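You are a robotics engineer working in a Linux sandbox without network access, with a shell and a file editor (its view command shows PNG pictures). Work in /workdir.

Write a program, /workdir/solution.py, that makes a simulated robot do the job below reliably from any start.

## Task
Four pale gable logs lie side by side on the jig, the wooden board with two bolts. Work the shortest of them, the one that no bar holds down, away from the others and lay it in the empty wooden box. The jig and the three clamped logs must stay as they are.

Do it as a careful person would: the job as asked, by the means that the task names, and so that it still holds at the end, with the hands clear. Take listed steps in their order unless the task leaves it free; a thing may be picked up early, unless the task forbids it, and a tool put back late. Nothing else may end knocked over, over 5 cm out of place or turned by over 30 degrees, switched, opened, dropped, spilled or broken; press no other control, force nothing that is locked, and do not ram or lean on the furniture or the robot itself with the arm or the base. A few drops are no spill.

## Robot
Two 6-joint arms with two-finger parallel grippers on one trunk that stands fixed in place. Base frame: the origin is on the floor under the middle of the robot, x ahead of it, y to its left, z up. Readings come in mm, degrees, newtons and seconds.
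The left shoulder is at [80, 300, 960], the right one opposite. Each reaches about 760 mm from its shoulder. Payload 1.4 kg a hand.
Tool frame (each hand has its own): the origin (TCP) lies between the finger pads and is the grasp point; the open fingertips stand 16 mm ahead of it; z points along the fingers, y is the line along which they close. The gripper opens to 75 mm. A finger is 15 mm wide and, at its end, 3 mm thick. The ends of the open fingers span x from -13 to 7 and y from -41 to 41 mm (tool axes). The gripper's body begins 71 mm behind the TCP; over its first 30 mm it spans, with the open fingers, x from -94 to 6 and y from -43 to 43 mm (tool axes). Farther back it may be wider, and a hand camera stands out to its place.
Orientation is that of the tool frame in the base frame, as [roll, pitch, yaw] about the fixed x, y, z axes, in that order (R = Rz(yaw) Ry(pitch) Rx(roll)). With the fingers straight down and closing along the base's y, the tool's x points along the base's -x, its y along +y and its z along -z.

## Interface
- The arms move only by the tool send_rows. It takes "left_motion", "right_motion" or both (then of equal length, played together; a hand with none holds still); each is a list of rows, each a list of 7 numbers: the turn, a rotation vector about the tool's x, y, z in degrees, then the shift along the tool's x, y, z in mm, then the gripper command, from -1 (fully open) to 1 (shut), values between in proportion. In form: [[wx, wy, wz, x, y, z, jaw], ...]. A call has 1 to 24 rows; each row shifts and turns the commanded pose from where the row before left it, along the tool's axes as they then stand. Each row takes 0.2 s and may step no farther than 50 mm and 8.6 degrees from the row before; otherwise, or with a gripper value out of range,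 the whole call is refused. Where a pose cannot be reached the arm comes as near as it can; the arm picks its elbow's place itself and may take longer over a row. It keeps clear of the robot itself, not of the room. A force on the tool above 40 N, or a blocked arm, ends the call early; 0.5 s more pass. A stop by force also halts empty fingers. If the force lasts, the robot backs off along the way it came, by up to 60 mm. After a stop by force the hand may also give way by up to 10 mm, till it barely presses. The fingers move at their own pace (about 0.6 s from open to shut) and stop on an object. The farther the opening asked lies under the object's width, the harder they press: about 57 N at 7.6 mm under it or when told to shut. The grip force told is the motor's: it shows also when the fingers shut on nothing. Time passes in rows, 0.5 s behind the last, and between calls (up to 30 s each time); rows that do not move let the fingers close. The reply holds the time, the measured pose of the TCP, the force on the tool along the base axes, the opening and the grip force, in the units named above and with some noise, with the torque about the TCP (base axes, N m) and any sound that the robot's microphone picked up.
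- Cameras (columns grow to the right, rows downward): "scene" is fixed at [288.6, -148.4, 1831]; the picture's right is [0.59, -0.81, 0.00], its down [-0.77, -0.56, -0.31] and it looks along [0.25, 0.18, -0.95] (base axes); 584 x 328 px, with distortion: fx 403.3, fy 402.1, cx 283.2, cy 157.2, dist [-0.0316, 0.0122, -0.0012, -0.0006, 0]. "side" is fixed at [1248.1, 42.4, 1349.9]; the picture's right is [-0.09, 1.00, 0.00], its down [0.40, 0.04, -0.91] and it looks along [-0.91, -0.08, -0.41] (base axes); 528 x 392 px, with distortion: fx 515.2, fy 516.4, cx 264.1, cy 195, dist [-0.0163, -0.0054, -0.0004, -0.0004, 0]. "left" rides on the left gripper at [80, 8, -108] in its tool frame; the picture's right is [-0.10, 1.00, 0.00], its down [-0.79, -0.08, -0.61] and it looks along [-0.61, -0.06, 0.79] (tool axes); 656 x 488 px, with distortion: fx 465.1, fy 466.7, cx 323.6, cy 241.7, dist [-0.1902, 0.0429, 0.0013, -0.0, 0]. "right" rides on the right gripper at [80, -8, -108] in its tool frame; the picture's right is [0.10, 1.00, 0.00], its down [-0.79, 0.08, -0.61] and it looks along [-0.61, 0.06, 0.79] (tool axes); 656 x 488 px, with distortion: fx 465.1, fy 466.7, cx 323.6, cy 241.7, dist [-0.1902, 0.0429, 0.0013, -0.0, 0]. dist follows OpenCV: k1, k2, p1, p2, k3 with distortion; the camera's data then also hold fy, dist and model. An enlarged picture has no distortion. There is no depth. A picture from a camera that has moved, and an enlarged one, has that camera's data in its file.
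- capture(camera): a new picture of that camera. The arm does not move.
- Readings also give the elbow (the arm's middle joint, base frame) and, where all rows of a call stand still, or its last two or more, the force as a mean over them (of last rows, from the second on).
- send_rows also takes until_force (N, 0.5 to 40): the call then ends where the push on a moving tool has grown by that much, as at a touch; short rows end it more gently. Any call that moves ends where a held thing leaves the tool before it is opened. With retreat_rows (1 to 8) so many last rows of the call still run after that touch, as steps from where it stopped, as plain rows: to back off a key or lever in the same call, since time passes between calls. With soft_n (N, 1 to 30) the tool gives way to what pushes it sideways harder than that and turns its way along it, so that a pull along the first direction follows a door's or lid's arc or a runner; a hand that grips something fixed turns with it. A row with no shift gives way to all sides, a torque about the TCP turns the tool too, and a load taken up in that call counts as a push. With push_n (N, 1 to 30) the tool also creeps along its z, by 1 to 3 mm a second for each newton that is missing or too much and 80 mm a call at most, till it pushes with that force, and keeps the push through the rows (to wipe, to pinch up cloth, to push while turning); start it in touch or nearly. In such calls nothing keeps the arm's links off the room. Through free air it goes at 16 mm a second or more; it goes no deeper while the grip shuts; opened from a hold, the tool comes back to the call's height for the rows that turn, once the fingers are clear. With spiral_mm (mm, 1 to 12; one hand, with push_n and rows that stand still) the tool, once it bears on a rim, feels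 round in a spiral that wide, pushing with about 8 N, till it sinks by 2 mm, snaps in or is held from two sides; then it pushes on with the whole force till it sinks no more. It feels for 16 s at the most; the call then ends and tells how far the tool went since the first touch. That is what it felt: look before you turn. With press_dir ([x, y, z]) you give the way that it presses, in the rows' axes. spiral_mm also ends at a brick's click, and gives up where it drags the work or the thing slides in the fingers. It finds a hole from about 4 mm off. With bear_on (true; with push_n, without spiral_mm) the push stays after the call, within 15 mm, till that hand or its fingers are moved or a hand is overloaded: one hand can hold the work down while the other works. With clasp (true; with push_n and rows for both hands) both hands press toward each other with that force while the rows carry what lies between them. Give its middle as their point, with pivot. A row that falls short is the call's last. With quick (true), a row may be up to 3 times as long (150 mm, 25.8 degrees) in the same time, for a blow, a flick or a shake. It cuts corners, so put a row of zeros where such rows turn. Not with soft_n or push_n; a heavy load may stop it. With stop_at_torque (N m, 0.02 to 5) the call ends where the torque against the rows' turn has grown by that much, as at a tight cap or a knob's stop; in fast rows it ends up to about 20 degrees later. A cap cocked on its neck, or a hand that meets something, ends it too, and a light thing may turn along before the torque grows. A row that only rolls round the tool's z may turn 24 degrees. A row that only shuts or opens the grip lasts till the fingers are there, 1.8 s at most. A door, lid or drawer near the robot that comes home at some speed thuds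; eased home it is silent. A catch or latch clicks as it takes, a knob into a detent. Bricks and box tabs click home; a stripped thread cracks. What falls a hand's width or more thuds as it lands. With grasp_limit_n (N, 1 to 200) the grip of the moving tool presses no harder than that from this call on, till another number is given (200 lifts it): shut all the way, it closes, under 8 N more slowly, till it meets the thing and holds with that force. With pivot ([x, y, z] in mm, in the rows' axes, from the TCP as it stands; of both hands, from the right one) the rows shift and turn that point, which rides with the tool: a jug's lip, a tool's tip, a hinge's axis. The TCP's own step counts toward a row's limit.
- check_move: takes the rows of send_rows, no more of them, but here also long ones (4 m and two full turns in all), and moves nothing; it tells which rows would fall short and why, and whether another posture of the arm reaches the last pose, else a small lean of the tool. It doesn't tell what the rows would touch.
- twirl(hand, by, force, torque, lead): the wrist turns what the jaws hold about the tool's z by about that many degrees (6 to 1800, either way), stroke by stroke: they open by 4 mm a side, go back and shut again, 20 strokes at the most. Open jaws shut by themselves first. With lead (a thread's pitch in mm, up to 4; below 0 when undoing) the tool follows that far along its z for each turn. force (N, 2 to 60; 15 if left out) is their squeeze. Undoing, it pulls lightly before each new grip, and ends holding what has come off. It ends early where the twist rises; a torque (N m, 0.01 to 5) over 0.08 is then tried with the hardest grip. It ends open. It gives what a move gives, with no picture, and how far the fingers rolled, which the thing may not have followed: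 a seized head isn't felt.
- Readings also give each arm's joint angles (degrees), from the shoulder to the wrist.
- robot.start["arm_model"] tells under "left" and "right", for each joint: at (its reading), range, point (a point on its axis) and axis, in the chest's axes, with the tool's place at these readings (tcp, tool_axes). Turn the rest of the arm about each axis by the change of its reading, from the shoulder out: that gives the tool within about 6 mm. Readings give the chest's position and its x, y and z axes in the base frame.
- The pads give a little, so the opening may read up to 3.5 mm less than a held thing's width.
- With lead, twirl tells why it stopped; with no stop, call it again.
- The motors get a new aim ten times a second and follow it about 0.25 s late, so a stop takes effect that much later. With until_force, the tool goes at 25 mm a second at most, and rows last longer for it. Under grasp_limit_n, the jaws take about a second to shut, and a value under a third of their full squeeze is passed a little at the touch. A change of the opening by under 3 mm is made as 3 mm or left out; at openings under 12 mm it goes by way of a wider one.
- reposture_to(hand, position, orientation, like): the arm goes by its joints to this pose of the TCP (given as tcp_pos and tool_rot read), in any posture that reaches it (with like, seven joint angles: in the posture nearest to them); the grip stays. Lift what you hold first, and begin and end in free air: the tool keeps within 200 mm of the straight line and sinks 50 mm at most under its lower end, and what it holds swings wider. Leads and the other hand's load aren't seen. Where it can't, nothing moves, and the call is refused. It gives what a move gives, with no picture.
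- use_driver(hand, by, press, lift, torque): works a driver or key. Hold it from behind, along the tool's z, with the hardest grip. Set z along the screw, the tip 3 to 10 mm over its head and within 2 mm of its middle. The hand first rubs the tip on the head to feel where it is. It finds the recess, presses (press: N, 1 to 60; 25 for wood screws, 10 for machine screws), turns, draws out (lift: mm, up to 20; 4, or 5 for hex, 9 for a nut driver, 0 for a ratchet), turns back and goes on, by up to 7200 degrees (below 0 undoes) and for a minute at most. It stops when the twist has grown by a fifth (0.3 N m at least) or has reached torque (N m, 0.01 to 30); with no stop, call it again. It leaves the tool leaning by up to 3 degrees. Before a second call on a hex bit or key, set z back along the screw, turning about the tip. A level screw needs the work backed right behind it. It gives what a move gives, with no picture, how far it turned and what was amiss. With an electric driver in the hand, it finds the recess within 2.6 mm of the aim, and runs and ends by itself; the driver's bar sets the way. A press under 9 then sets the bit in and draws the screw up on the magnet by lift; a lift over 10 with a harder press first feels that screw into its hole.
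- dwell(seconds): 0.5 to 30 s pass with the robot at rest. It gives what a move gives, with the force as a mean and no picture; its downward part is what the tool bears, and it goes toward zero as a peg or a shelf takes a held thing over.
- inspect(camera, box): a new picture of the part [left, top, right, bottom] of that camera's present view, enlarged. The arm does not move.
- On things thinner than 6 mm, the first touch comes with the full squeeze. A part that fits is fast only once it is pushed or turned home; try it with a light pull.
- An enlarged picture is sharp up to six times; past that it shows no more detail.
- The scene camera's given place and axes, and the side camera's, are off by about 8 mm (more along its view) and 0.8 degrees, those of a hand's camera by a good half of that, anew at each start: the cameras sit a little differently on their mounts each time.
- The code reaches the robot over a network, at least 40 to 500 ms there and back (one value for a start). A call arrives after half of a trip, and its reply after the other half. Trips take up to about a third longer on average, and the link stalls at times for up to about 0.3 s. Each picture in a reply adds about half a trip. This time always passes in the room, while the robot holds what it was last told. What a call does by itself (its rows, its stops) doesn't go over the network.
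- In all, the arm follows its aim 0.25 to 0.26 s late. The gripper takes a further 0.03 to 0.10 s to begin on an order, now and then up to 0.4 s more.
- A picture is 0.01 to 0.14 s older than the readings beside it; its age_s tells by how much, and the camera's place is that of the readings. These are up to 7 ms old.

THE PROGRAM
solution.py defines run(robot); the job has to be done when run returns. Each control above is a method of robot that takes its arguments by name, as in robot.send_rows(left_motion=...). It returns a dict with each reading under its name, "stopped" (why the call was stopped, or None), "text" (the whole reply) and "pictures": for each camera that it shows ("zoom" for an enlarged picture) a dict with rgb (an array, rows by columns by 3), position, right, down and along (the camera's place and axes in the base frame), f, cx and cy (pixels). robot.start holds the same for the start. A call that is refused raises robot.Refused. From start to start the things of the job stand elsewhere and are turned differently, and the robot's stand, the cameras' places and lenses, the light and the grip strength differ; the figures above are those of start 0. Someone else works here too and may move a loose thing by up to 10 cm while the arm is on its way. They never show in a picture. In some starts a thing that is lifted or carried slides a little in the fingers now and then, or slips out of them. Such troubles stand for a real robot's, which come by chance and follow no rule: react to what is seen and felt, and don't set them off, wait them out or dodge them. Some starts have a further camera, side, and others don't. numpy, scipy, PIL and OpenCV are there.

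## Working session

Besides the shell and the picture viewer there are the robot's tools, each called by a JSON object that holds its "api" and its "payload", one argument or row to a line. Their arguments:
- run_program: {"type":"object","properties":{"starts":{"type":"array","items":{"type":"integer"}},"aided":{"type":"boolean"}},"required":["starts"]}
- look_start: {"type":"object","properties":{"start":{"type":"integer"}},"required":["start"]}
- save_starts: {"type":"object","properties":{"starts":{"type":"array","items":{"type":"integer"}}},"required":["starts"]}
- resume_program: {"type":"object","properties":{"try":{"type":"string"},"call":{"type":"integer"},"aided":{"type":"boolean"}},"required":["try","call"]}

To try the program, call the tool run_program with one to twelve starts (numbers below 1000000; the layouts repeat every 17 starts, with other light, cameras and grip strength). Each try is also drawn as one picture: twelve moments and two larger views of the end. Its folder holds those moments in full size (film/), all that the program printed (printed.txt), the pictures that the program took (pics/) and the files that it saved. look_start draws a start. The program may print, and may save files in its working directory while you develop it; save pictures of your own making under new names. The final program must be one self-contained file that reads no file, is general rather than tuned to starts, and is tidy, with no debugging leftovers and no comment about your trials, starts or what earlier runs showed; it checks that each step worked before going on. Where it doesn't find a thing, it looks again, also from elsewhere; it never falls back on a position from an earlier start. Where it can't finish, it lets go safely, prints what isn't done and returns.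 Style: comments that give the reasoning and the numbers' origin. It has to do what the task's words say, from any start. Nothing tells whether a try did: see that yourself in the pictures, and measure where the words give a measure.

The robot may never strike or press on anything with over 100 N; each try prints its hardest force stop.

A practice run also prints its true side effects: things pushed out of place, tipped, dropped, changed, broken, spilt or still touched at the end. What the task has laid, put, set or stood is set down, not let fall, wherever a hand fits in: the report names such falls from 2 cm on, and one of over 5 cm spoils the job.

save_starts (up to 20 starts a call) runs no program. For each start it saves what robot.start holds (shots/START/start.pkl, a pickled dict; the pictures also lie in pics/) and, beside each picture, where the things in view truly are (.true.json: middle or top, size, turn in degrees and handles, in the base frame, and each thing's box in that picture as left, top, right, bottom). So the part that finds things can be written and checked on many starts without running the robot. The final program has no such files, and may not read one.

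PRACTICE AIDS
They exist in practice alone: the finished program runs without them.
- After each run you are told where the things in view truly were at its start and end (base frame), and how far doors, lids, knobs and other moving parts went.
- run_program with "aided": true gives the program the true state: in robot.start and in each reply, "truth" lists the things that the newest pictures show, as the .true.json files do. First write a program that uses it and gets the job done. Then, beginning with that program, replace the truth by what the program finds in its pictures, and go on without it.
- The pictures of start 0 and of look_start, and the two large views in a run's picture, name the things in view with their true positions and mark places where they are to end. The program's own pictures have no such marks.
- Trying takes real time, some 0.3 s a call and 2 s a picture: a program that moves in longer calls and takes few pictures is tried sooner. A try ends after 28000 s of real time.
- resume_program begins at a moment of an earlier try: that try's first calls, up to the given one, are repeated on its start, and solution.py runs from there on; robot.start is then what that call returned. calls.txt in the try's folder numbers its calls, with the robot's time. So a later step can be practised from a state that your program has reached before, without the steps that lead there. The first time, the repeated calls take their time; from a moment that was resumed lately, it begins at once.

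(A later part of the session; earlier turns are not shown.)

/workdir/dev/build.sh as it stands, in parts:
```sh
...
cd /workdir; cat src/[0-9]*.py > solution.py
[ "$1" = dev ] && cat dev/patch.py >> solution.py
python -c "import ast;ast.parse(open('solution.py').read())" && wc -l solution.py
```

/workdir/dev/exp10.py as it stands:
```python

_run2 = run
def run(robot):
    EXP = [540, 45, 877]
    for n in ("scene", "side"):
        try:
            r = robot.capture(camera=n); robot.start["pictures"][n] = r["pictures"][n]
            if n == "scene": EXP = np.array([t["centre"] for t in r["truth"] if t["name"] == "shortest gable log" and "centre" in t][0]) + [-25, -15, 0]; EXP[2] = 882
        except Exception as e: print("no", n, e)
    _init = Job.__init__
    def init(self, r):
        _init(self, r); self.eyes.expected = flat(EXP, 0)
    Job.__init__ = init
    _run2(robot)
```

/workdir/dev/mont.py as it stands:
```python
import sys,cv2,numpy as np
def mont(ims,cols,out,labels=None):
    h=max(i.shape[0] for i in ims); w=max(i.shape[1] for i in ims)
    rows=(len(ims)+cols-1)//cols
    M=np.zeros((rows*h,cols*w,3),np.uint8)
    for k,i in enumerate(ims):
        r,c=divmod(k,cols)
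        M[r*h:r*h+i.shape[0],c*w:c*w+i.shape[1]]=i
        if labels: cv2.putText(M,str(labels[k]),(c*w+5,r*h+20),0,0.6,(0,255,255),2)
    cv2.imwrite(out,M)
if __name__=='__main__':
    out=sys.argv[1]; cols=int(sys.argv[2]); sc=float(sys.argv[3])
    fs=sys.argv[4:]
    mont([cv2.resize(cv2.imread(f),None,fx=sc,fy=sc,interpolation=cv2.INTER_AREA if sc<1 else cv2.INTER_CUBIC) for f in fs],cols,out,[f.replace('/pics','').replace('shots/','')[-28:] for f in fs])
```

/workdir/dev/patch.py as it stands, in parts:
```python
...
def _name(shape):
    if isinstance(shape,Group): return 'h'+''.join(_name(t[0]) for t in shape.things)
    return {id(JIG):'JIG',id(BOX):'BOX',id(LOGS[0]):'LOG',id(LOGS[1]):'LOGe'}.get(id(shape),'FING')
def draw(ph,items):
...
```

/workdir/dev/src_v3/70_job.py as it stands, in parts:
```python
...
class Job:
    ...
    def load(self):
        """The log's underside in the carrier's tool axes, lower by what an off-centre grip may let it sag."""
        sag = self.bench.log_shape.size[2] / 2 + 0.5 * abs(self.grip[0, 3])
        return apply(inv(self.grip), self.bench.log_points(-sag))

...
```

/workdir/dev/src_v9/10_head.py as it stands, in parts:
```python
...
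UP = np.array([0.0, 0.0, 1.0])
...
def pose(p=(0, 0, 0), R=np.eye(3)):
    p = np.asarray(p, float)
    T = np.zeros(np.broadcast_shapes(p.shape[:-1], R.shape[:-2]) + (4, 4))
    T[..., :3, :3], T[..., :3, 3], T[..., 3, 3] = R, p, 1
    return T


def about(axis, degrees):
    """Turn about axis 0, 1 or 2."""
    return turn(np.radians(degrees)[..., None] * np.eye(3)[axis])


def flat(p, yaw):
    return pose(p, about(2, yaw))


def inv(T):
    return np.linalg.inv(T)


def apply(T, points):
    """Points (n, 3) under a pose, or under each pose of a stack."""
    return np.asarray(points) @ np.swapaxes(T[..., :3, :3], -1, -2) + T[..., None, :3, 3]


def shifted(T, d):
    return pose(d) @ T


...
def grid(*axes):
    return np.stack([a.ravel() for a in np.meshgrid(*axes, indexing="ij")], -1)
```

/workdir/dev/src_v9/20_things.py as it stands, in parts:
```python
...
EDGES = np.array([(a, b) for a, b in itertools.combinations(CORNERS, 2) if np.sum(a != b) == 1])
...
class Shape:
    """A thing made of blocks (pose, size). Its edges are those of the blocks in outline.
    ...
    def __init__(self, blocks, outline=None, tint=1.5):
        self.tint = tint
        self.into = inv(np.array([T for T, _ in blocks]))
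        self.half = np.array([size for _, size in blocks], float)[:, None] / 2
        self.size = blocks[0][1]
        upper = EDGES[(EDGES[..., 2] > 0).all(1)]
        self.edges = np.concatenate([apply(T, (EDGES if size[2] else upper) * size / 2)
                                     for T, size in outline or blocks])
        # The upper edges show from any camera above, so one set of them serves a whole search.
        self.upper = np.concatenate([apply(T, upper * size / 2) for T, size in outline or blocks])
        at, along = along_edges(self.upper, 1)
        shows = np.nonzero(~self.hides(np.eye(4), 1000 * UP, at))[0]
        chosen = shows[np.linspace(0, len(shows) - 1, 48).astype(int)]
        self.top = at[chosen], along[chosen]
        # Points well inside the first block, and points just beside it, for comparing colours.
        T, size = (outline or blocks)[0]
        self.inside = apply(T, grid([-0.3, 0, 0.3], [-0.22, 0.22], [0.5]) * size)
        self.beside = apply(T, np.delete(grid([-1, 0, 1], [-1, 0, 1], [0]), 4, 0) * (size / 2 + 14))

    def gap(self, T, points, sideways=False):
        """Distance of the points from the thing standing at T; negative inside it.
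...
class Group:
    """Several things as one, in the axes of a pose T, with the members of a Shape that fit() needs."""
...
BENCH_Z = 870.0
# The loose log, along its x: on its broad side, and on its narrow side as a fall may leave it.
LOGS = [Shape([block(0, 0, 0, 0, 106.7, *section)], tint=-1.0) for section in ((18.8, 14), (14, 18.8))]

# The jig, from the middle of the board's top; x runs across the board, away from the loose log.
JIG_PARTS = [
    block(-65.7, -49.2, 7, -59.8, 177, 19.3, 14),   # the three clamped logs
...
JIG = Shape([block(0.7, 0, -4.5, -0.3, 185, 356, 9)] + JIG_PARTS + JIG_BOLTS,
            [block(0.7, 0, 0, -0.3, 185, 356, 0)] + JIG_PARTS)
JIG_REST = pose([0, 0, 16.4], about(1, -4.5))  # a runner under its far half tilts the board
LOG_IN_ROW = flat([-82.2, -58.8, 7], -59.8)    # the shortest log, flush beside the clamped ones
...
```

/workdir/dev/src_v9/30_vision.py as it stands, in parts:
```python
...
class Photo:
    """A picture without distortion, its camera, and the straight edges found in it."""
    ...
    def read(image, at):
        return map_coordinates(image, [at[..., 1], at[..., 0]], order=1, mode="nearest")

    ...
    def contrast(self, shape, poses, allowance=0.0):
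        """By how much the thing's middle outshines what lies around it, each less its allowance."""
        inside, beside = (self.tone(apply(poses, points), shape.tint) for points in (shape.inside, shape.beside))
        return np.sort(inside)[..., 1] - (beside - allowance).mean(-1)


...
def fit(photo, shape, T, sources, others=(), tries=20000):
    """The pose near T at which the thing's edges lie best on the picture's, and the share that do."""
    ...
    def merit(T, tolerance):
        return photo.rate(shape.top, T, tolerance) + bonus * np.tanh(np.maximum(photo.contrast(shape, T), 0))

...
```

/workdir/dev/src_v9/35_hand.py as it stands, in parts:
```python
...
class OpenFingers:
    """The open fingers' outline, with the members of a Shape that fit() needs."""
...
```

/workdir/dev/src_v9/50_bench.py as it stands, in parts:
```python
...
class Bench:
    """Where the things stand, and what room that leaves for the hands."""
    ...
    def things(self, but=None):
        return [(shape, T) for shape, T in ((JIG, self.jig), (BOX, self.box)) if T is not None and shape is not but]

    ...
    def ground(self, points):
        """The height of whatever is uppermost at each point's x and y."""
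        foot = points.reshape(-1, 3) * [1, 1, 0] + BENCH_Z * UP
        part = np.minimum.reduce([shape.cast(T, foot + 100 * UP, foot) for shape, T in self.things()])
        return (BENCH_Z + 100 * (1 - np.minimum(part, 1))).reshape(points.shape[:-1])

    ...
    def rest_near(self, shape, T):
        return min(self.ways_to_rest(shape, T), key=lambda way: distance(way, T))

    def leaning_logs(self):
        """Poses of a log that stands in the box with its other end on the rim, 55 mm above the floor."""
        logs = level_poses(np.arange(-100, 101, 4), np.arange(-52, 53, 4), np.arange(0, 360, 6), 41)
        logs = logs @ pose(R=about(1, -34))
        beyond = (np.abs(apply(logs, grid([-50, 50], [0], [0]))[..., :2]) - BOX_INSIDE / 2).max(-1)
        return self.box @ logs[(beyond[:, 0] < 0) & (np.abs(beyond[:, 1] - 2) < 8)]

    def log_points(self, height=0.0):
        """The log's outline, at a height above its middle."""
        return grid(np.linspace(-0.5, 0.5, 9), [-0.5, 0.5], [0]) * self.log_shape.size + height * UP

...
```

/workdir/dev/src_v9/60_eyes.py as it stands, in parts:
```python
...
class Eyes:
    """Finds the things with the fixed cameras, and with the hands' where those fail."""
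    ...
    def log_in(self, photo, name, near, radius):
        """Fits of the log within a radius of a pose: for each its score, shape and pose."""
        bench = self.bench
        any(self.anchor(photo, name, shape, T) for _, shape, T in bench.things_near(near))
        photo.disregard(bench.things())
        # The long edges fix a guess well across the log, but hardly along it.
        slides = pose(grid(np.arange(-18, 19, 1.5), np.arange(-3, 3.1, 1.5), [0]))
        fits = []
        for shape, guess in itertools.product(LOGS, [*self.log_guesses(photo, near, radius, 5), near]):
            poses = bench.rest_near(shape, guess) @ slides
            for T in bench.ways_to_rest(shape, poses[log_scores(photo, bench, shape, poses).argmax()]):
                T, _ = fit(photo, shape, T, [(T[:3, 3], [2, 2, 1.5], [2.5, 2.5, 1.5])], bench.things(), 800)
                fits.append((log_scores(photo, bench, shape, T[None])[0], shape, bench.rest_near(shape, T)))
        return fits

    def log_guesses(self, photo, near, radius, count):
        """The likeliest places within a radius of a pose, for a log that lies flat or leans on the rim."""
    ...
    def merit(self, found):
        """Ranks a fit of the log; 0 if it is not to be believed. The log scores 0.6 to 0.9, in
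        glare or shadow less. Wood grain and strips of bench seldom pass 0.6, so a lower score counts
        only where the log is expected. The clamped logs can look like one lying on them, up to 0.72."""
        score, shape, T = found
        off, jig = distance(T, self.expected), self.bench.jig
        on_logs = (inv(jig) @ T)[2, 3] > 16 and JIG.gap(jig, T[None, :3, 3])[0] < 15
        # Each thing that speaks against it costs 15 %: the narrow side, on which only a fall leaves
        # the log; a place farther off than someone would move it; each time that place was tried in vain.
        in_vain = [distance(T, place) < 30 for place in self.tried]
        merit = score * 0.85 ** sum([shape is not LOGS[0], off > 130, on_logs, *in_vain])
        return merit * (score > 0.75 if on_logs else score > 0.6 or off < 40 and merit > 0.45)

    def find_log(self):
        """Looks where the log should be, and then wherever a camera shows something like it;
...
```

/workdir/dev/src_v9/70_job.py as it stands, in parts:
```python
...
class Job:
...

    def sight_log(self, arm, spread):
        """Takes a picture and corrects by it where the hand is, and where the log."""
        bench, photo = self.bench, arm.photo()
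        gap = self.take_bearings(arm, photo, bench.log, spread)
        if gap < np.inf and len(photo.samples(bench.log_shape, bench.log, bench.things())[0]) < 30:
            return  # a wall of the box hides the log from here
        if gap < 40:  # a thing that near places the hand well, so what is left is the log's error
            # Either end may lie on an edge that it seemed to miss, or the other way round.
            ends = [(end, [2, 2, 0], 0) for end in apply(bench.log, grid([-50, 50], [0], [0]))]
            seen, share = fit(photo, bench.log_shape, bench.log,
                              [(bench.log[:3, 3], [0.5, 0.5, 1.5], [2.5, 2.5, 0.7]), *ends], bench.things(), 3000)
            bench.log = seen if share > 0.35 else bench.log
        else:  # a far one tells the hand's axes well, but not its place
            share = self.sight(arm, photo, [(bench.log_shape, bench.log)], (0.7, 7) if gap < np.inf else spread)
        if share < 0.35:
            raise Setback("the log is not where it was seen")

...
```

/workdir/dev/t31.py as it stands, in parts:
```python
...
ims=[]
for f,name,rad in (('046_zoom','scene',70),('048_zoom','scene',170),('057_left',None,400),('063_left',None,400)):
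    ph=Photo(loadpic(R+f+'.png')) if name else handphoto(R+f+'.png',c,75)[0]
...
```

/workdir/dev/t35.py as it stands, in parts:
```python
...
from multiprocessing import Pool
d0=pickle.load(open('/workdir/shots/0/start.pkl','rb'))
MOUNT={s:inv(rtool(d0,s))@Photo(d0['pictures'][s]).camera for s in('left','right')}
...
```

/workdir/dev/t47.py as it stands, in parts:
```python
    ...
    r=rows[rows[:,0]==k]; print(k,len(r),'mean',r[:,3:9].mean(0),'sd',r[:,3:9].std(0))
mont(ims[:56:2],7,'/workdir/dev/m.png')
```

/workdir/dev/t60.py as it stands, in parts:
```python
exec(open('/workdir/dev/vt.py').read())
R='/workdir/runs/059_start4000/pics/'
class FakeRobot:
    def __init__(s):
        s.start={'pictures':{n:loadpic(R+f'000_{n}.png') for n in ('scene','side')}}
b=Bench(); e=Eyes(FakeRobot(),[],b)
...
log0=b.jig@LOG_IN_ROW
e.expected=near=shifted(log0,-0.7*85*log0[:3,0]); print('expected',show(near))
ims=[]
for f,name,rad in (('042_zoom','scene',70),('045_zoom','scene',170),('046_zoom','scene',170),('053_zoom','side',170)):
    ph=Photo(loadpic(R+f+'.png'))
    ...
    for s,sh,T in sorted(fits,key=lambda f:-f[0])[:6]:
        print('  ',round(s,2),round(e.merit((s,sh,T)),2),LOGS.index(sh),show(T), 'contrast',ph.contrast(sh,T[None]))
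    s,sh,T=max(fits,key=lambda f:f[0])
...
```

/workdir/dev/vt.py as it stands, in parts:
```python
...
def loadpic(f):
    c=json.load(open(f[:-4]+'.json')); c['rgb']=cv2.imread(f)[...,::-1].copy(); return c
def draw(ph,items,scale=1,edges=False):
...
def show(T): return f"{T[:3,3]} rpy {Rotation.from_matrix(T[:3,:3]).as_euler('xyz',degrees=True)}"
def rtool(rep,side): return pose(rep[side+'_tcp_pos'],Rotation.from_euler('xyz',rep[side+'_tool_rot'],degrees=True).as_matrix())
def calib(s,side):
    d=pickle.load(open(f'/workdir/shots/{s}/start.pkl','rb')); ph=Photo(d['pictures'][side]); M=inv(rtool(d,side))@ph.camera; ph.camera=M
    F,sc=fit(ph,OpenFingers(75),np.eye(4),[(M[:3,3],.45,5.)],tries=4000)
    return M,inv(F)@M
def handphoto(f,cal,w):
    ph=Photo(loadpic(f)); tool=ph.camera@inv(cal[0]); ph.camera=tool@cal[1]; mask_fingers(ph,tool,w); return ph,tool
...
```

```bash
cd /workdir && cat > dev/t61.py <<'EOF'
exec(open('/workdir/dev/vt.py').read())
R='/workdir/runs/059_start4000/pics/'
seq=iter(['042_zoom','044_scene','045_zoom','046_zoom','048_zoom','049_zoom','050_zoom','051_side','053_zoom','054_zoom','055_zoom','057_zoom','058_zoom'])
class FakeRobot:
    def __init__(s):
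        s.start={'pictures':{n:loadpic(R+f'000_{n}.png') for n in ('scene','side')}}
    def capture(s,camera): f=next(seq); print(f); return {'pictures':{camera:loadpic(R+f+'.png')}}
    def inspect(s,camera,box): f=next(seq); print(f,box); return {'pictures':{'zoom':loadpic(R+f+'.png')}}
b=Bench(); e=Eyes(FakeRobot(),[],b)
b.jig=flat([614.5,234.6,870],0.7)@JIG_REST; b.box=flat([550.1,-132.9,870],-66.2)
log0=b.jig@LOG_IN_ROW
e.expected=near=shifted(log0,-0.7*85*log0[:3,0]); print('expected',show(near))
old=e.log_in; ims=[]
def li(ph,name,near,rad):
    fits=old(ph,name,near,rad)
    for s,sh,T in sorted(fits,key=lambda f:-f[0])[:3]:
        print('  ',round(s,2),round(e.merit((s,sh,T)),2),LOGS.index(sh),show(T), 'contrast',ph.contrast(sh,T[None]))
    s,sh,T=max(fits,key=lambda f:f[0]); ims.append(cv2.resize(draw(ph,[(sh,T)],1),(584,340)))
    return fits
e.log_in=li
print(e.find_log(), show(b.log))
while len(ims)%3: ims.append(ims[0]*0)
cv2.imwrite('/workdir/dev/m.png',np.vstack([np.hstack(ims[i:i+3]) for i in range(0,len(ims),3)]))
EOF
python dev/t61.py
```

```text
expected [502.3 225.9 884.6] rpy [  3.9  -2.3 -59.2]
042_zoom [153, 69, 266, 175]
   0.6 0.6 0 [478.7 214.4 877. ] rpy [  0.   0. 132.] contrast [0.6]
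   0.6 0.6 0 [478.7 214.5 877. ] rpy [  0.    0.  131.8] contrast [0.6]
   0.58 0.49 1 [480.  215.3 879.4] rpy [  0.    0.  130.8] contrast [0.5]
044_scene
045_zoom [135, 54, 284, 192]
   0.67 0.67 0 [478.7 214.3 877. ] rpy [  0.    0.  131.9] contrast [0.6]
   0.67 0.67 0 [478.5 214.5 877. ] rpy [  0.    0.  131.7] contrast [0.6]
   0.58 0.49 1 [480.  215.6 879.4] rpy [  0.    0.  130.8] contrast [0.5]
046_zoom [150, 78, 264, 185]
   0.59 0.59 0 [478.6 214.4 877. ] rpy [  0.    0.  131.7] contrast [0.7]
   0.59 0.59 0 [478.8 214.4 877. ] rpy [  0.   0. 132.] contrast [0.6]
   0.58 0.5 1 [480.  215.3 879.4] rpy [  0.    0.  130.8] contrast [0.5]
048_zoom [247, 0, 353, 79]
   0.3 0.0 0 [826.3 140.1 877. ] rpy [ 0.   0.  90.5] contrast [0.4]
   0.3 0.0 0 [826.2 152.5 877. ] rpy [ 0.   0.  90.5] contrast [0.4]
   0.22 0.0 1 [821.5 138.6 879.4] rpy [ 0.   0.  90.5] contrast [0.3]
049_zoom [261, 0, 368, 86]
   0.33 0.0 1 [788.1 113.  879.4] rpy [ 0.   0.  90.6] contrast [0.3]
   0.3 0.0 0 [788.5 116.  877. ] rpy [ 0.   0.  90.7] contrast [0.3]
   0.3 0.0 0 [826. 126. 877.] rpy [ 0.   0.  90.5] contrast [0.4]
050_zoom [254, 0, 360, 82]
   0.3 0.0 0 [788.2 165.8 877. ] rpy [ 0.   0.  90.5] contrast [0.3]
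   0.3 0.0 0 [826.4 118.  877. ] rpy [ 0.   0.  90.4] contrast [0.3]
   0.27 0.0 1 [787.9 164.2 879.4] rpy [ 0.   0.  90.5] contrast [0.3]
051_side
053_zoom [317, 248, 528, 324]
   0.43 0.0 0 [478.7 214.7 877. ] rpy [  0.    0.  130.6] contrast [0.2]
   0.39 0.0 0 [514.3 220.8 899.5] rpy [ -9.    4.  130.9] contrast [0.5]
   0.37 0.0 1 [486.  213.1 879.4] rpy [  0.    0.  130.7] contrast [0.2]
054_zoom [445, 241, 528, 285]
   0.0 0.0 0 [421.  445.1 877. ] rpy [  0.    0.  146.8] contrast [-0.]
   0.0 0.0 1 [421.  445.1 879.4] rpy [  0.    0.  146.8] contrast [-0.1]
055_zoom [443, 244, 528, 290]
   0.22 0.0 0 [416.4 444.8 877. ] rpy [  0.    0.  148.3] contrast [0.3]
   0.2 0.0 0 [444.8 427.7 877. ] rpy [  0.    0.  144.5] contrast [0.4]
   0.19 0.0 1 [457.9 420.1 879.4] rpy [  0.    0.  144.7] contrast [0.4]
057_zoom [91, 268, 270, 337]
   0.0 0.0 0 [ 549.4 -167.5  882. ] rpy [  0.    0.  114.3] contrast [0.7]
   0.0 0.0 1 [ 549.4 -167.5  884.4] rpy [  0.    0.  114.3] contrast [0.7]
058_zoom [400, 300, 528, 392]
   0.63 0.53 0 [709.5 238.  899.6] rpy [ 9.  0. 90.] contrast [0.3]
   0.62 0.53 0 [710.1 237.  899.6] rpy [ 9.   0.  90.1] contrast [0.3]
   0.6 0.51 0 [679.1 253.5 898.6] rpy [-4.5  0.  89.4] contrast [0.1]
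True [478.7 214.3 877. ] rpy [  0.    0.  131.9]
```

View /workdir/dev/m.png

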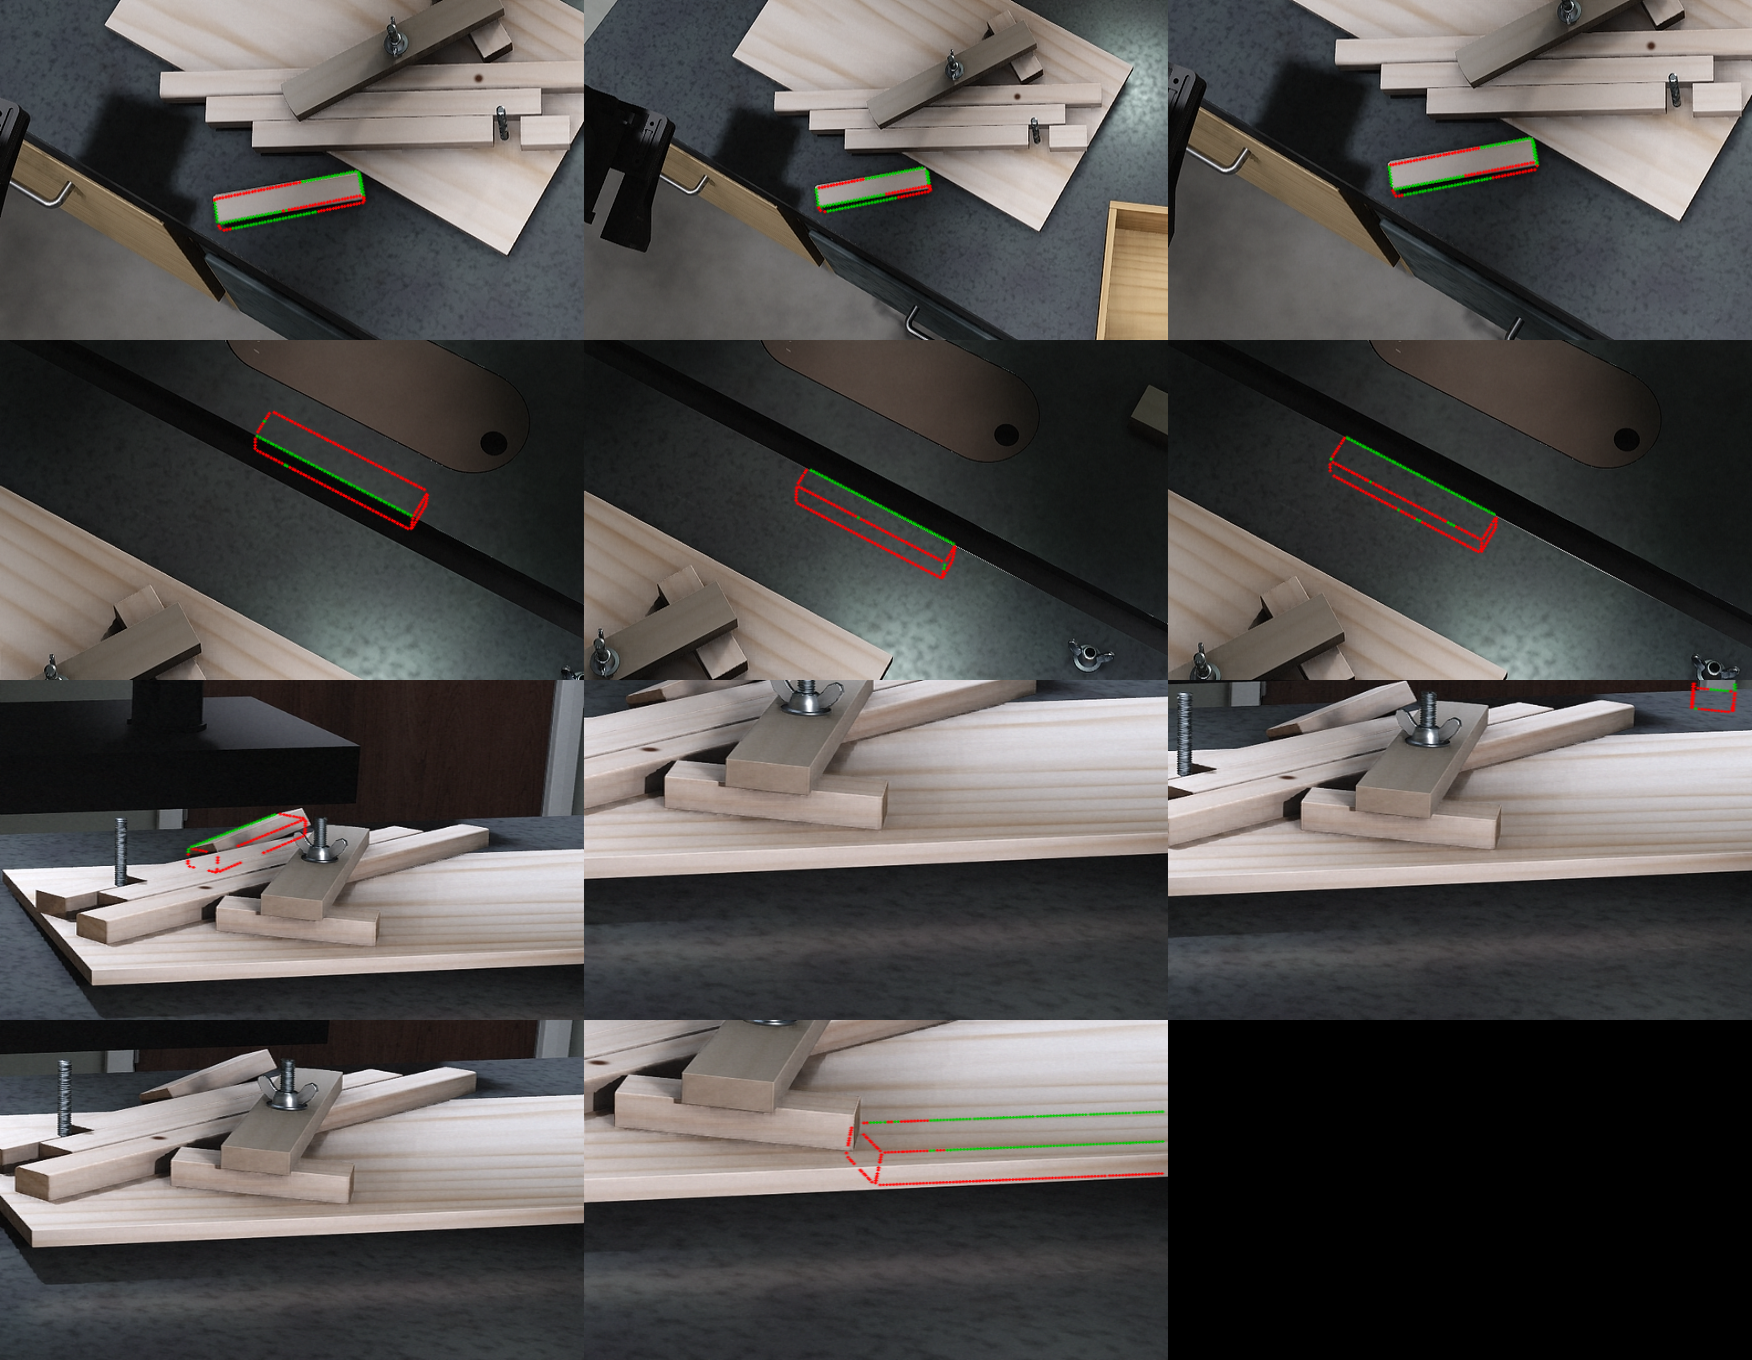

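```bash
cd /workdir && python - <<'EOF'
import cv2,numpy as np,glob
R='runs/059_start4000/pics/'
print(sorted(glob.glob(R+'*left.png')))
fs=sorted(glob.glob(R+'*left.png'))[5:8]
ims=[cv2.imread(f) for f in fs]
z=cv2.imread(R+'042_zoom.png')[140:240,200:400]; z=cv2.resize(z,(656,328),interpolation=cv2.INTER_CUBIC)
z=np.vstack([z,np.zeros((160,656,3),np.uint8)])
ims=(ims+[z]*4)[:4]
cv2.imwrite('dev/m.png',np.vstack([np.hstack(ims[:2]),np.hstack(ims[2:])]))
EOF
```

```text
['runs/059_start4000/pics/000_left.png', 'runs/059_start4000/pics/004_left.png', 'runs/059_start4000/pics/022_left.png', 'runs/059_start4000/pics/026_left.png', 'runs/059_start4000/pics/030_left.png', 'runs/059_start4000/pics/065_left.png', 'runs/059_start4000/pics/110_left.png', 'runs/059_start4000/pics/153_left.png']
```

View /workdir/dev/m.png

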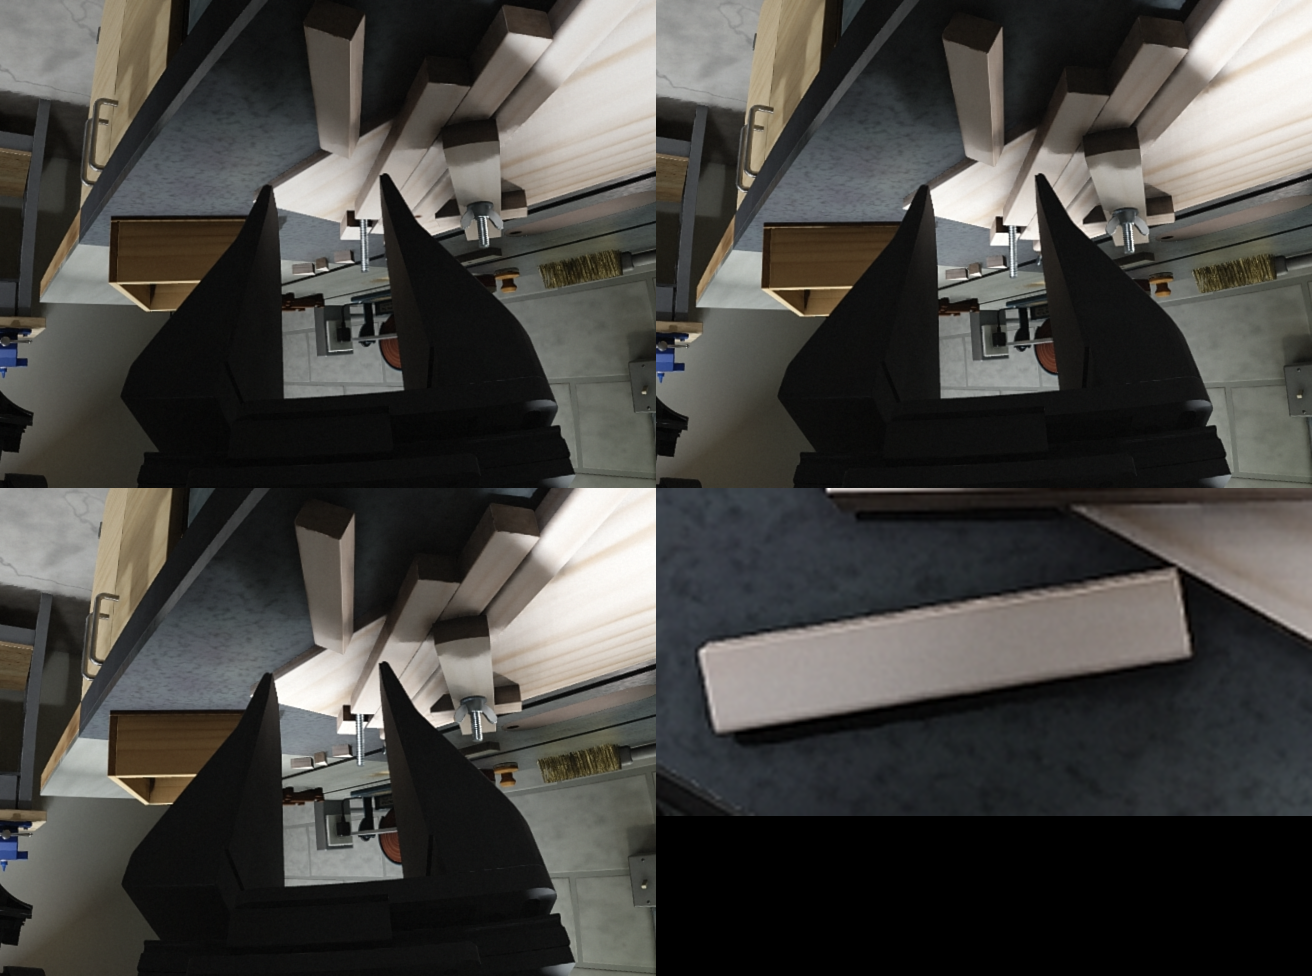

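```bash
cd /workdir && grep -n "\.size\b" src/*.py | grep -v "self.size\|whole.size" ; cat > dev/t62.py <<'EOF'
exec(open('/workdir/dev/vt.py').read())
R='/workdir/runs/059_start4000/pics/'
def rolled(r):
    s=Shape([(pose(R=about(0,r)),np.array([106.7,18.8,14]))],tint=-1.0)
    s.size=np.ptp(s.edges.reshape(-1,3),axis=0); return s
SH=LOGS+[rolled(29),rolled(-29)]
print([s.size for s in SH])
d=pickle.load(open('/workdir/shots/0/start.pkl','rb')); 
M=inv(rtool(d,'left'))@Photo(d['pictures']['left']).camera
ph=Photo(loadpic(R+'004_left.png')); ph.camera=M
F,sc=fit(ph,OpenFingers(75),np.eye(4),[(M[:3,3],.45,5.)],tries=4000); print(sc)
cal=(M,inv(F)@M)
b=Bench(); b.jig=flat([614.5,234.6,870],0.7)@JIG_REST; b.box=flat([550.1,-132.9,870],-66.2)
log=flat([478.7,214.3,877],131.9-180)
ims=[]
for f in ('065_left','110_left','153_left'):
    ph,tool=handphoto(R+f+'.png',cal,34)
    seen,share=fit(ph,Group(b.things(),b.jig),b.jig,[(tool[:3,3],3,13)]); ph.camera=b.jig@inv(seen)@ph.camera
    print(f,share)
    row=[]
    for sh in SH:
        T=shifted(log,(sh.size[2]-14)/2*UP)
        ends = [(end, [2, 2, 0], 0) for end in apply(T, grid([-50, 50], [0], [0]))]
        t=time.time()
        S,s=fit(ph,sh,T,[(T[:3, 3], [0.5, 0.5, 1.5], [2.5, 2.5, 0.7]), *ends], b.things(), 3000)
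        print('  ',SH.index(sh),round(s,2),show(S),round(time.time()-t,2))
        row.append(draw(ph,[(sh,S)],2)[0:400,500:860])
    ims.append(np.hstack(row))
cv2.imwrite('/workdir/dev/m.png',np.vstack(ims[:2]))
class FakeRobot:
    def __init__(s):
        s.start={'pictures':{n:loadpic(R+f'000_{n}.png') for n in ('scene','side')}}
e=Eyes(FakeRobot(),[],b); log0=b.jig@LOG_IN_ROW
e.expected=near=shifted(log0,-0.7*85*log0[:3,0])
LOGS[:]=SH
for f,name,rad in (('042_zoom','scene',70),('045_zoom','scene',170),('046_zoom','scene',170),('053_zoom','side',170)):
    ph=Photo(loadpic(R+f+'.png')); t=time.time()
    fits=e.log_in(ph,name,near,rad)
    print(f,time.time()-t)
    for s,sh,T in sorted(fits,key=lambda f:-f[0])[:6]:
        print('  ',round(s,2),round(e.merit((s,sh,T)),2),LOGS.index(sh),show(T))
EOF
python dev/t62.py
```

```text
src/50_bench.py:79:        length, width, height = shape.size
src/50_bench.py:107:        return grid(np.linspace(-0.5, 0.5, 9), [-0.5, 0.5], [0]) * self.log_shape.size + height * UP
src/50_bench.py:129:        height = 1.5 - self.log_shape.size[2] / 2 + OPENING / 2 * abs(np.sin(np.radians(roll)))
src/50_bench.py:148:        z = 5 + self.log_shape.size[2] / 2
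src/50_bench.py:156:        z = BENCH_Z + self.log_shape.size[2] / 2
src/50_bench.py:194:        length, _, height = self.log_shape.size
src/70_job.py:152:        self.load = apply(inv(aim), bench.log_points(-bench.log_shape.size[2] / 2 - sag))
[array([106.7,  18.8,  14. ]), array([106.7,  14. ,  18.8]), array([106.7,  23.2,  21.4]), array([106.7,  23.2,  21.4])]
0.8099776
065_left 0.61241496
   0 0.36 [479.1 212.5 879.3] rpy [ -0.1   1.6 -49.5] 0.04
   1 0.27 [477.3 213.1 880.5] rpy [  0.2  -0.2 -48. ] 0.04
   2 0.73 [480.1 214.1 880.5] rpy [  0.2  -0.3 -49.6] 0.04
   3 0.43 [479.2 214.8 879. ] rpy [  0.5   0.2 -49.6] 0.04
110_left 0.62169075
   0 0.28 [480.6 216.  877.2] rpy [ -0.2   0.6 -49.6] 0.04
   1 0.39 [477.1 213.6 881. ] rpy [  1.5  -0.1 -48.8] 0.04
   2 0.73 [479.7 214.4 880.6] rpy [  0.4  -0.1 -49.6] 0.04
   3 0.39 [479.1 214.6 880.4] rpy [  0.2  -0.1 -49.6] 0.04
153_left 0.60404974
   0 0.29 [478.6 213.1 878.4] rpy [ -0.    0.1 -49.4] 0.04
   1 0.32 [476.9 214.2 879.5] rpy [  1.9  -1.2 -48.1] 0.04
   2 0.73 [479.7 214.3 880.5] rpy [  0.4  -0.1 -49.7] 0.04
   3 0.39 [479.1 214.7 879.8] rpy [  0.4   0.1 -49.6] 0.04
042_zoom 1.747495174407959
   0.77 0.66 3 [479.1 214.  880.7] rpy [  0.    0.  131.8]
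   0.76 0.65 3 [480.1 215.4 880.7] rpy [  0.    0.  130.7]
   0.76 0.65 3 [480.  215.2 880.7] rpy [  0.    0.  130.8]
   0.72 0.61 3 [479.5 214.1 880.7] rpy [  0.    0.  130.2]
   0.6 0.6 0 [478.7 214.4 877. ] rpy [  0.   0. 132.]
   0.6 0.6 0 [478.7 214.5 877. ] rpy [  0.    0.  131.8]
045_zoom 2.3662686347961426
   0.85 0.72 3 [480.1 215.5 880.7] rpy [  0.    0.  130.9]
   0.85 0.72 3 [480.  215.2 880.7] rpy [  0.    0.  130.9]
   0.84 0.71 3 [479.2 213.9 884.7] rpy [  0.   -4.  131.9]
   0.81 0.69 3 [479.2 214.2 880.7] rpy [  0.   0. 130.]
   0.67 0.67 0 [478.7 214.3 877. ] rpy [  0.    0.  131.9]
   0.67 0.67 0 [478.5 214.5 877. ] rpy [  0.    0.  131.7]
046_zoom 2.293372869491577
   0.79 0.67 3 [479.1 214.2 880.7] rpy [  0.    0.  131.7]
   0.78 0.66 3 [480.1 215.3 880.7] rpy [  0.    0.  130.7]
   0.59 0.59 0 [478.6 214.4 877. ] rpy [  0.    0.  131.7]
   0.58 0.49 2 [478.6 214.1 880.7] rpy [  0.   0. 131.]
   0.58 0.49 1 [480.1 215.6 879.4] rpy [  0.    0.  130.7]
   0.47 0.0 3 [410.6 349.7 880.7] rpy [ 0.   0.  90.4]
053_zoom 2.1639695167541504
   0.72 0.0 3 [542.1 193.1 905.5] rpy [ -3.    3.  131.3]
   0.65 0.55 3 [476.2 216.5 880.7] rpy [  0.    0.  130.1]
   0.6 0.51 3 [467.6 227.3 880.7] rpy [  0.   0. 130.]
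   0.58 0.0 3 [521.7 213.4 903.9] rpy [ -4.5   3.  130.8]
   0.48 0.0 2 [478.8 222.8 880.7] rpy [  0.    0.  130.6]
   0.48 0.0 3 [514.3 222.6 903.3] rpy [ -4.5   3.  130.6]
```

View /workdir/dev/m.png

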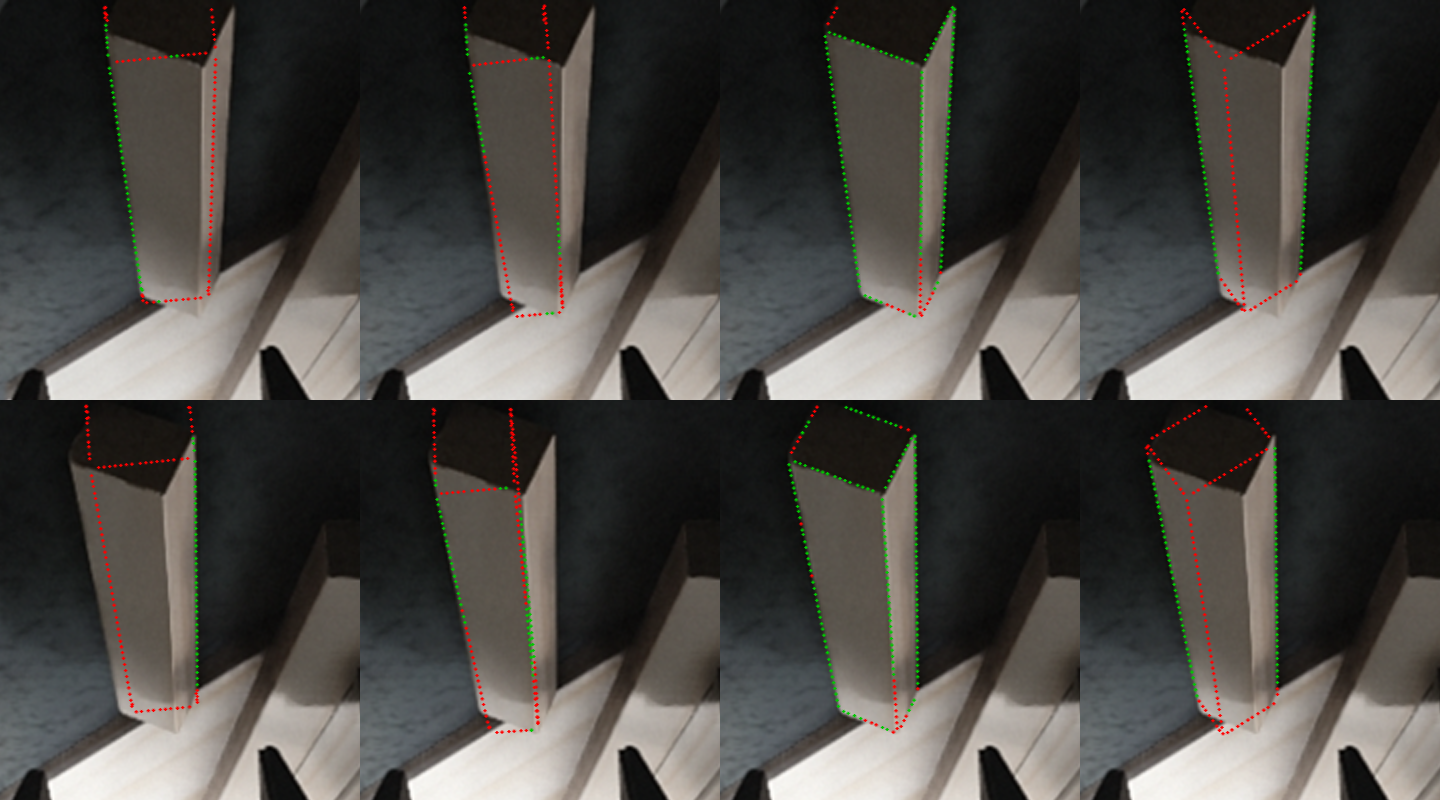

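```bash
cd /workdir && python - <<'EOF'
import re
def sub(f,a,b):
    s=open(f).read(); assert s.count(a)==1,(f,a,s.count(a)); open(f,'w').write(s.replace(a,b))
sub('src/20_things.py','''        self.size = blocks[0][1]
        upper = EDGES[(EDGES[..., 2] > 0).all(1)]
        self.edges = np.concatenate([apply(T, (EDGES if size[2] else upper) * size / 2)
                                     for T, size in outline or blocks])
''','''        upper = EDGES[(EDGES[..., 2] > 0).all(1)]
        self.edges = np.concatenate([apply(T, (EDGES if size[2] else upper) * size / 2)
                                     for T, size in outline or blocks])
        self.size = np.ptp(self.edges, axis=(0, 1))
''')
sub('src/20_things.py','''for section in ((18.8, 14), (14, 18.8))]
''','''for section in ((18.8, 14), (14, 18.8))]
# Sliding off the board, it may stay propped on the 9 mm edge by one corner, rolled by asin(9 / 18.8).
PROPPED_LOGS = [Shape([(pose(R=about(0, roll)), LOGS[0].size)], tint=-1.0) for roll in (29, -29)]
''')
sub('src/50_bench.py','''    def leaning_logs(self):
''','''    def log_shapes(self, T):
        """The sides on which a log at about this pose may lie; it can be propped only beside the board."""
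        near_board = JIG.gap(self.jig, apply(T, self.log_points())).min() < 15
        return LOGS + PROPPED_LOGS if near_board and self.ground(T[None, :3, 3])[0] < BENCH_Z + 1 else LOGS

    def leaning_logs(self):
''')
sub('src/60_eyes.py','''        for shape, guess in itertools.product(LOGS, [*self.log_guesses(photo, near, radius, 5), near]):
            poses = bench.rest_near(shape, guess) @ slides
''','''        guesses = [*self.log_guesses(photo, near, radius, 5), near]
        for shape, guess in [(shape, guess) for guess in guesses for shape in bench.log_shapes(guess)]:
            poses = bench.rest_near(shape, guess) @ slides
''')
sub('src/60_eyes.py','''        # Each thing that speaks against it costs 15 %: the narrow side, on which only a fall leaves
        # the log; a place farther off than someone would move it; each time that place was tried in vain.
''','''        # Each thing that speaks against it costs 15 %: not lying on its broad side, which is rare;
        # a place farther off than someone would move it; each time that place was tried in vain.
''')
sub('src/70_job.py','''            # Either end may lie on an edge that it seemed to miss, or the other way round.
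            ends = [(end, [2, 2, 0], 0) for end in apply(bench.log, grid([-50, 50], [0], [0]))]
            seen, share = fit(photo, bench.log_shape, bench.log,
                              [(bench.log[:3, 3], [0.5, 0.5, 1.5], [2.5, 2.5, 0.7]), *ends], bench.things(), 3000)
            bench.log = seen if share > 0.35 else bench.log
''','''            share, shape, seen = max((self.fit_log(photo, shape) for shape in bench.log_shapes(bench.log)),
                                     key=lambda found: found[0])
            if share > 0.35:
                bench.log_shape, bench.log = shape, seen
''')
sub('src/70_job.py','''    def sight_log(self, arm, spread):
''','''    def fit_log(self, photo, shape):
        """Fits the log as lying on this side: its share of edges, the shape and the pose.
        Another side than it was seen on must fit clearly better."""
        bench = self.bench
        T = shifted(bench.log, (shape.size - bench.log_shape.size) / 2 * UP)
        # Either end may lie on an edge that it seemed to miss, or the other way round.
        ends = [(end, [2, 2, 0], 0) for end in apply(T, grid([-50, 50], [0], [0]))]
        seen, share = fit(photo, shape, T, [(T[:3, 3], [0.5, 0.5, 1.5], [2.5, 2.5, 0.7]), *ends], bench.things(), 3000)
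        return share - 0.15 * (shape is not bench.log_shape), shape, seen

    def sight_log(self, arm, spread):
''')
sub('dev/patch.py',"id(LOGS[1]):'LOGe'}","id(LOGS[1]):'LOGe',id(PROPPED_LOGS[0]):'LOGp+',id(PROPPED_LOGS[1]):'LOGp-'}")
EOF
python dev/t61.py | tail -20; python dev/t44.py 2>&1 | tail -20; dev/build.sh dev; cat dev/exp10.py >> solution.py; awk 'length>120' src/*.py
```

```text
expected [502.3 225.9 884.6] rpy [  3.9  -2.3 -59.2]
042_zoom [153, 69, 266, 175]
no spots ok []
log_in out of view ok [np.float64(0.0), np.float64(0.0)]
blank photo ok <__main__.Photo object at 0x7f3c9bd6b4d0>
blank log_in ok [np.float64(0.0), np.float64(0.0), np.float64(0.0), np.float64(0.0), np.float64(0.0), np.float64(0.0
blank search ok 6
blank fit ok 0.0
no bench places ok (0, 4, 4)
destinations ok [-60. -60. -60. -60. -60. -60. -60. -60. -60. -60. -60. -60. -60. -60. -60. -60. -60. -60. -60. -60.
plan_pick ok None
plan_pick far ok None
plan_push far ok None
1456 solution.pyTraceback (most recent call last):
  File "/workdir/dev/t61.py", line 21, in <module>
    print(e.find_log(), show(b.log))
          ~~~~~~~~~~^^
  File "/workdir/src/60_eyes.py", line 182, in find_log
    fits += filter(self.merit, self.log_in(photo, *where) if photo else [])
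                               ~~~~~~~~~~~^^^^^^^^^^^^^^^
  File "/workdir/dev/t61.py", line 17, in li
    print('  ',round(s,2),round(e.merit((s,sh,T)),2),LOGS.index(sh),show(T), 'contrast',ph.contrast(sh,T[None]))
                                                     ~~~~~~~~~~^^^^
ValueError: <__main__.Shape object at 0x7f739a2d8d60> is not in list
```

{"api": "resume_program", "payload": {
  "try": "059_start4000",
  "call": 31,
  "aided": true
}}

```text
start 4000: the program ran to its end; ended at 161 s after 50 calls; force stops 0; side effects: none; picture: runs/061_start4000/film.png
truly, at the start (base frame, mm): shortest gable log middle [536.0, 171.0, 887.0], turned -60.0 degrees; kit box top [552.0, -136.0, 875.0], turned -66.0 degrees; short gable log middle [552.0, 181.0, 888.0], turned -60.0 degrees; long gable log middle [569.0, 191.0, 890.0], turned -60.0 degrees; longest gable log middle [586.0, 201.0, 891.0], turned -60.0 degrees; kit box middle [552.0, -136.0, 900.0], turned -66.0 degrees; small parts jig middle [617.0, 230.0, 905.0], turned -90.0 degrees; long hold-down bar middle [609.0, 197.0, 906.0], turned -33.0 degrees; left wing nut middle [611.0, 195.0, 921.0], turned -90.0 degrees; heel block middle [667.0, 161.0, 897.0], turned -120.0 degrees; heel block middle [615.0, 71.0, 893.0], turned -60.0 degrees; eraser middle [735.0, 390.0, 876.0], turned -102.0 degrees; sanding block middle [750.0, -370.0, 885.0], turned -82.0 degrees; pine offcut middle [741.0, -190.0, 877.0], turned -133.0 degrees; pine offcut middle [750.0, -145.0, 877.0], turned -9.0 degrees; pine offcut middle [744.0, -100.0, 877.0], turned -125.0 degrees
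truly, at the end (base frame, mm): shortest gable log middle [553.0, -102.0, 882.0], turned -46.0 degrees; kit box top [552.0, -136.0, 875.0], turned -67.0 degrees; short gable log middle [552.0, 181.0, 888.0], turned -60.0 degrees; long gable log middle [569.0, 191.0, 890.0], turned -60.0 degrees; longest gable log middle [586.0, 201.0, 891.0], turned -60.0 degrees; left wing nut middle [611.0, 196.0, 921.0], turned -90.0 degrees; long hold-down bar middle [609.0, 198.0, 906.0], turned -33.0 degrees; kit box middle [552.0, -136.0, 900.0], turned -67.0 degrees; small parts jig middle [617.0, 230.0, 905.0], turned -90.0 degrees; heel block middle [667.0, 161.0, 897.0], turned -120.0 degrees; heel block middle [614.0, 71.0, 893.0], turned -60.0 degrees; eraser middle [735.0, 390.0, 876.0], turned -102.0 degrees
truly, parts that move: left cupboard door turns from 0 (shut) to 110 (open) degrees: 0 at the start, 0 to 0 on the way, 0 at the end
The shortest log lies in the box.
```

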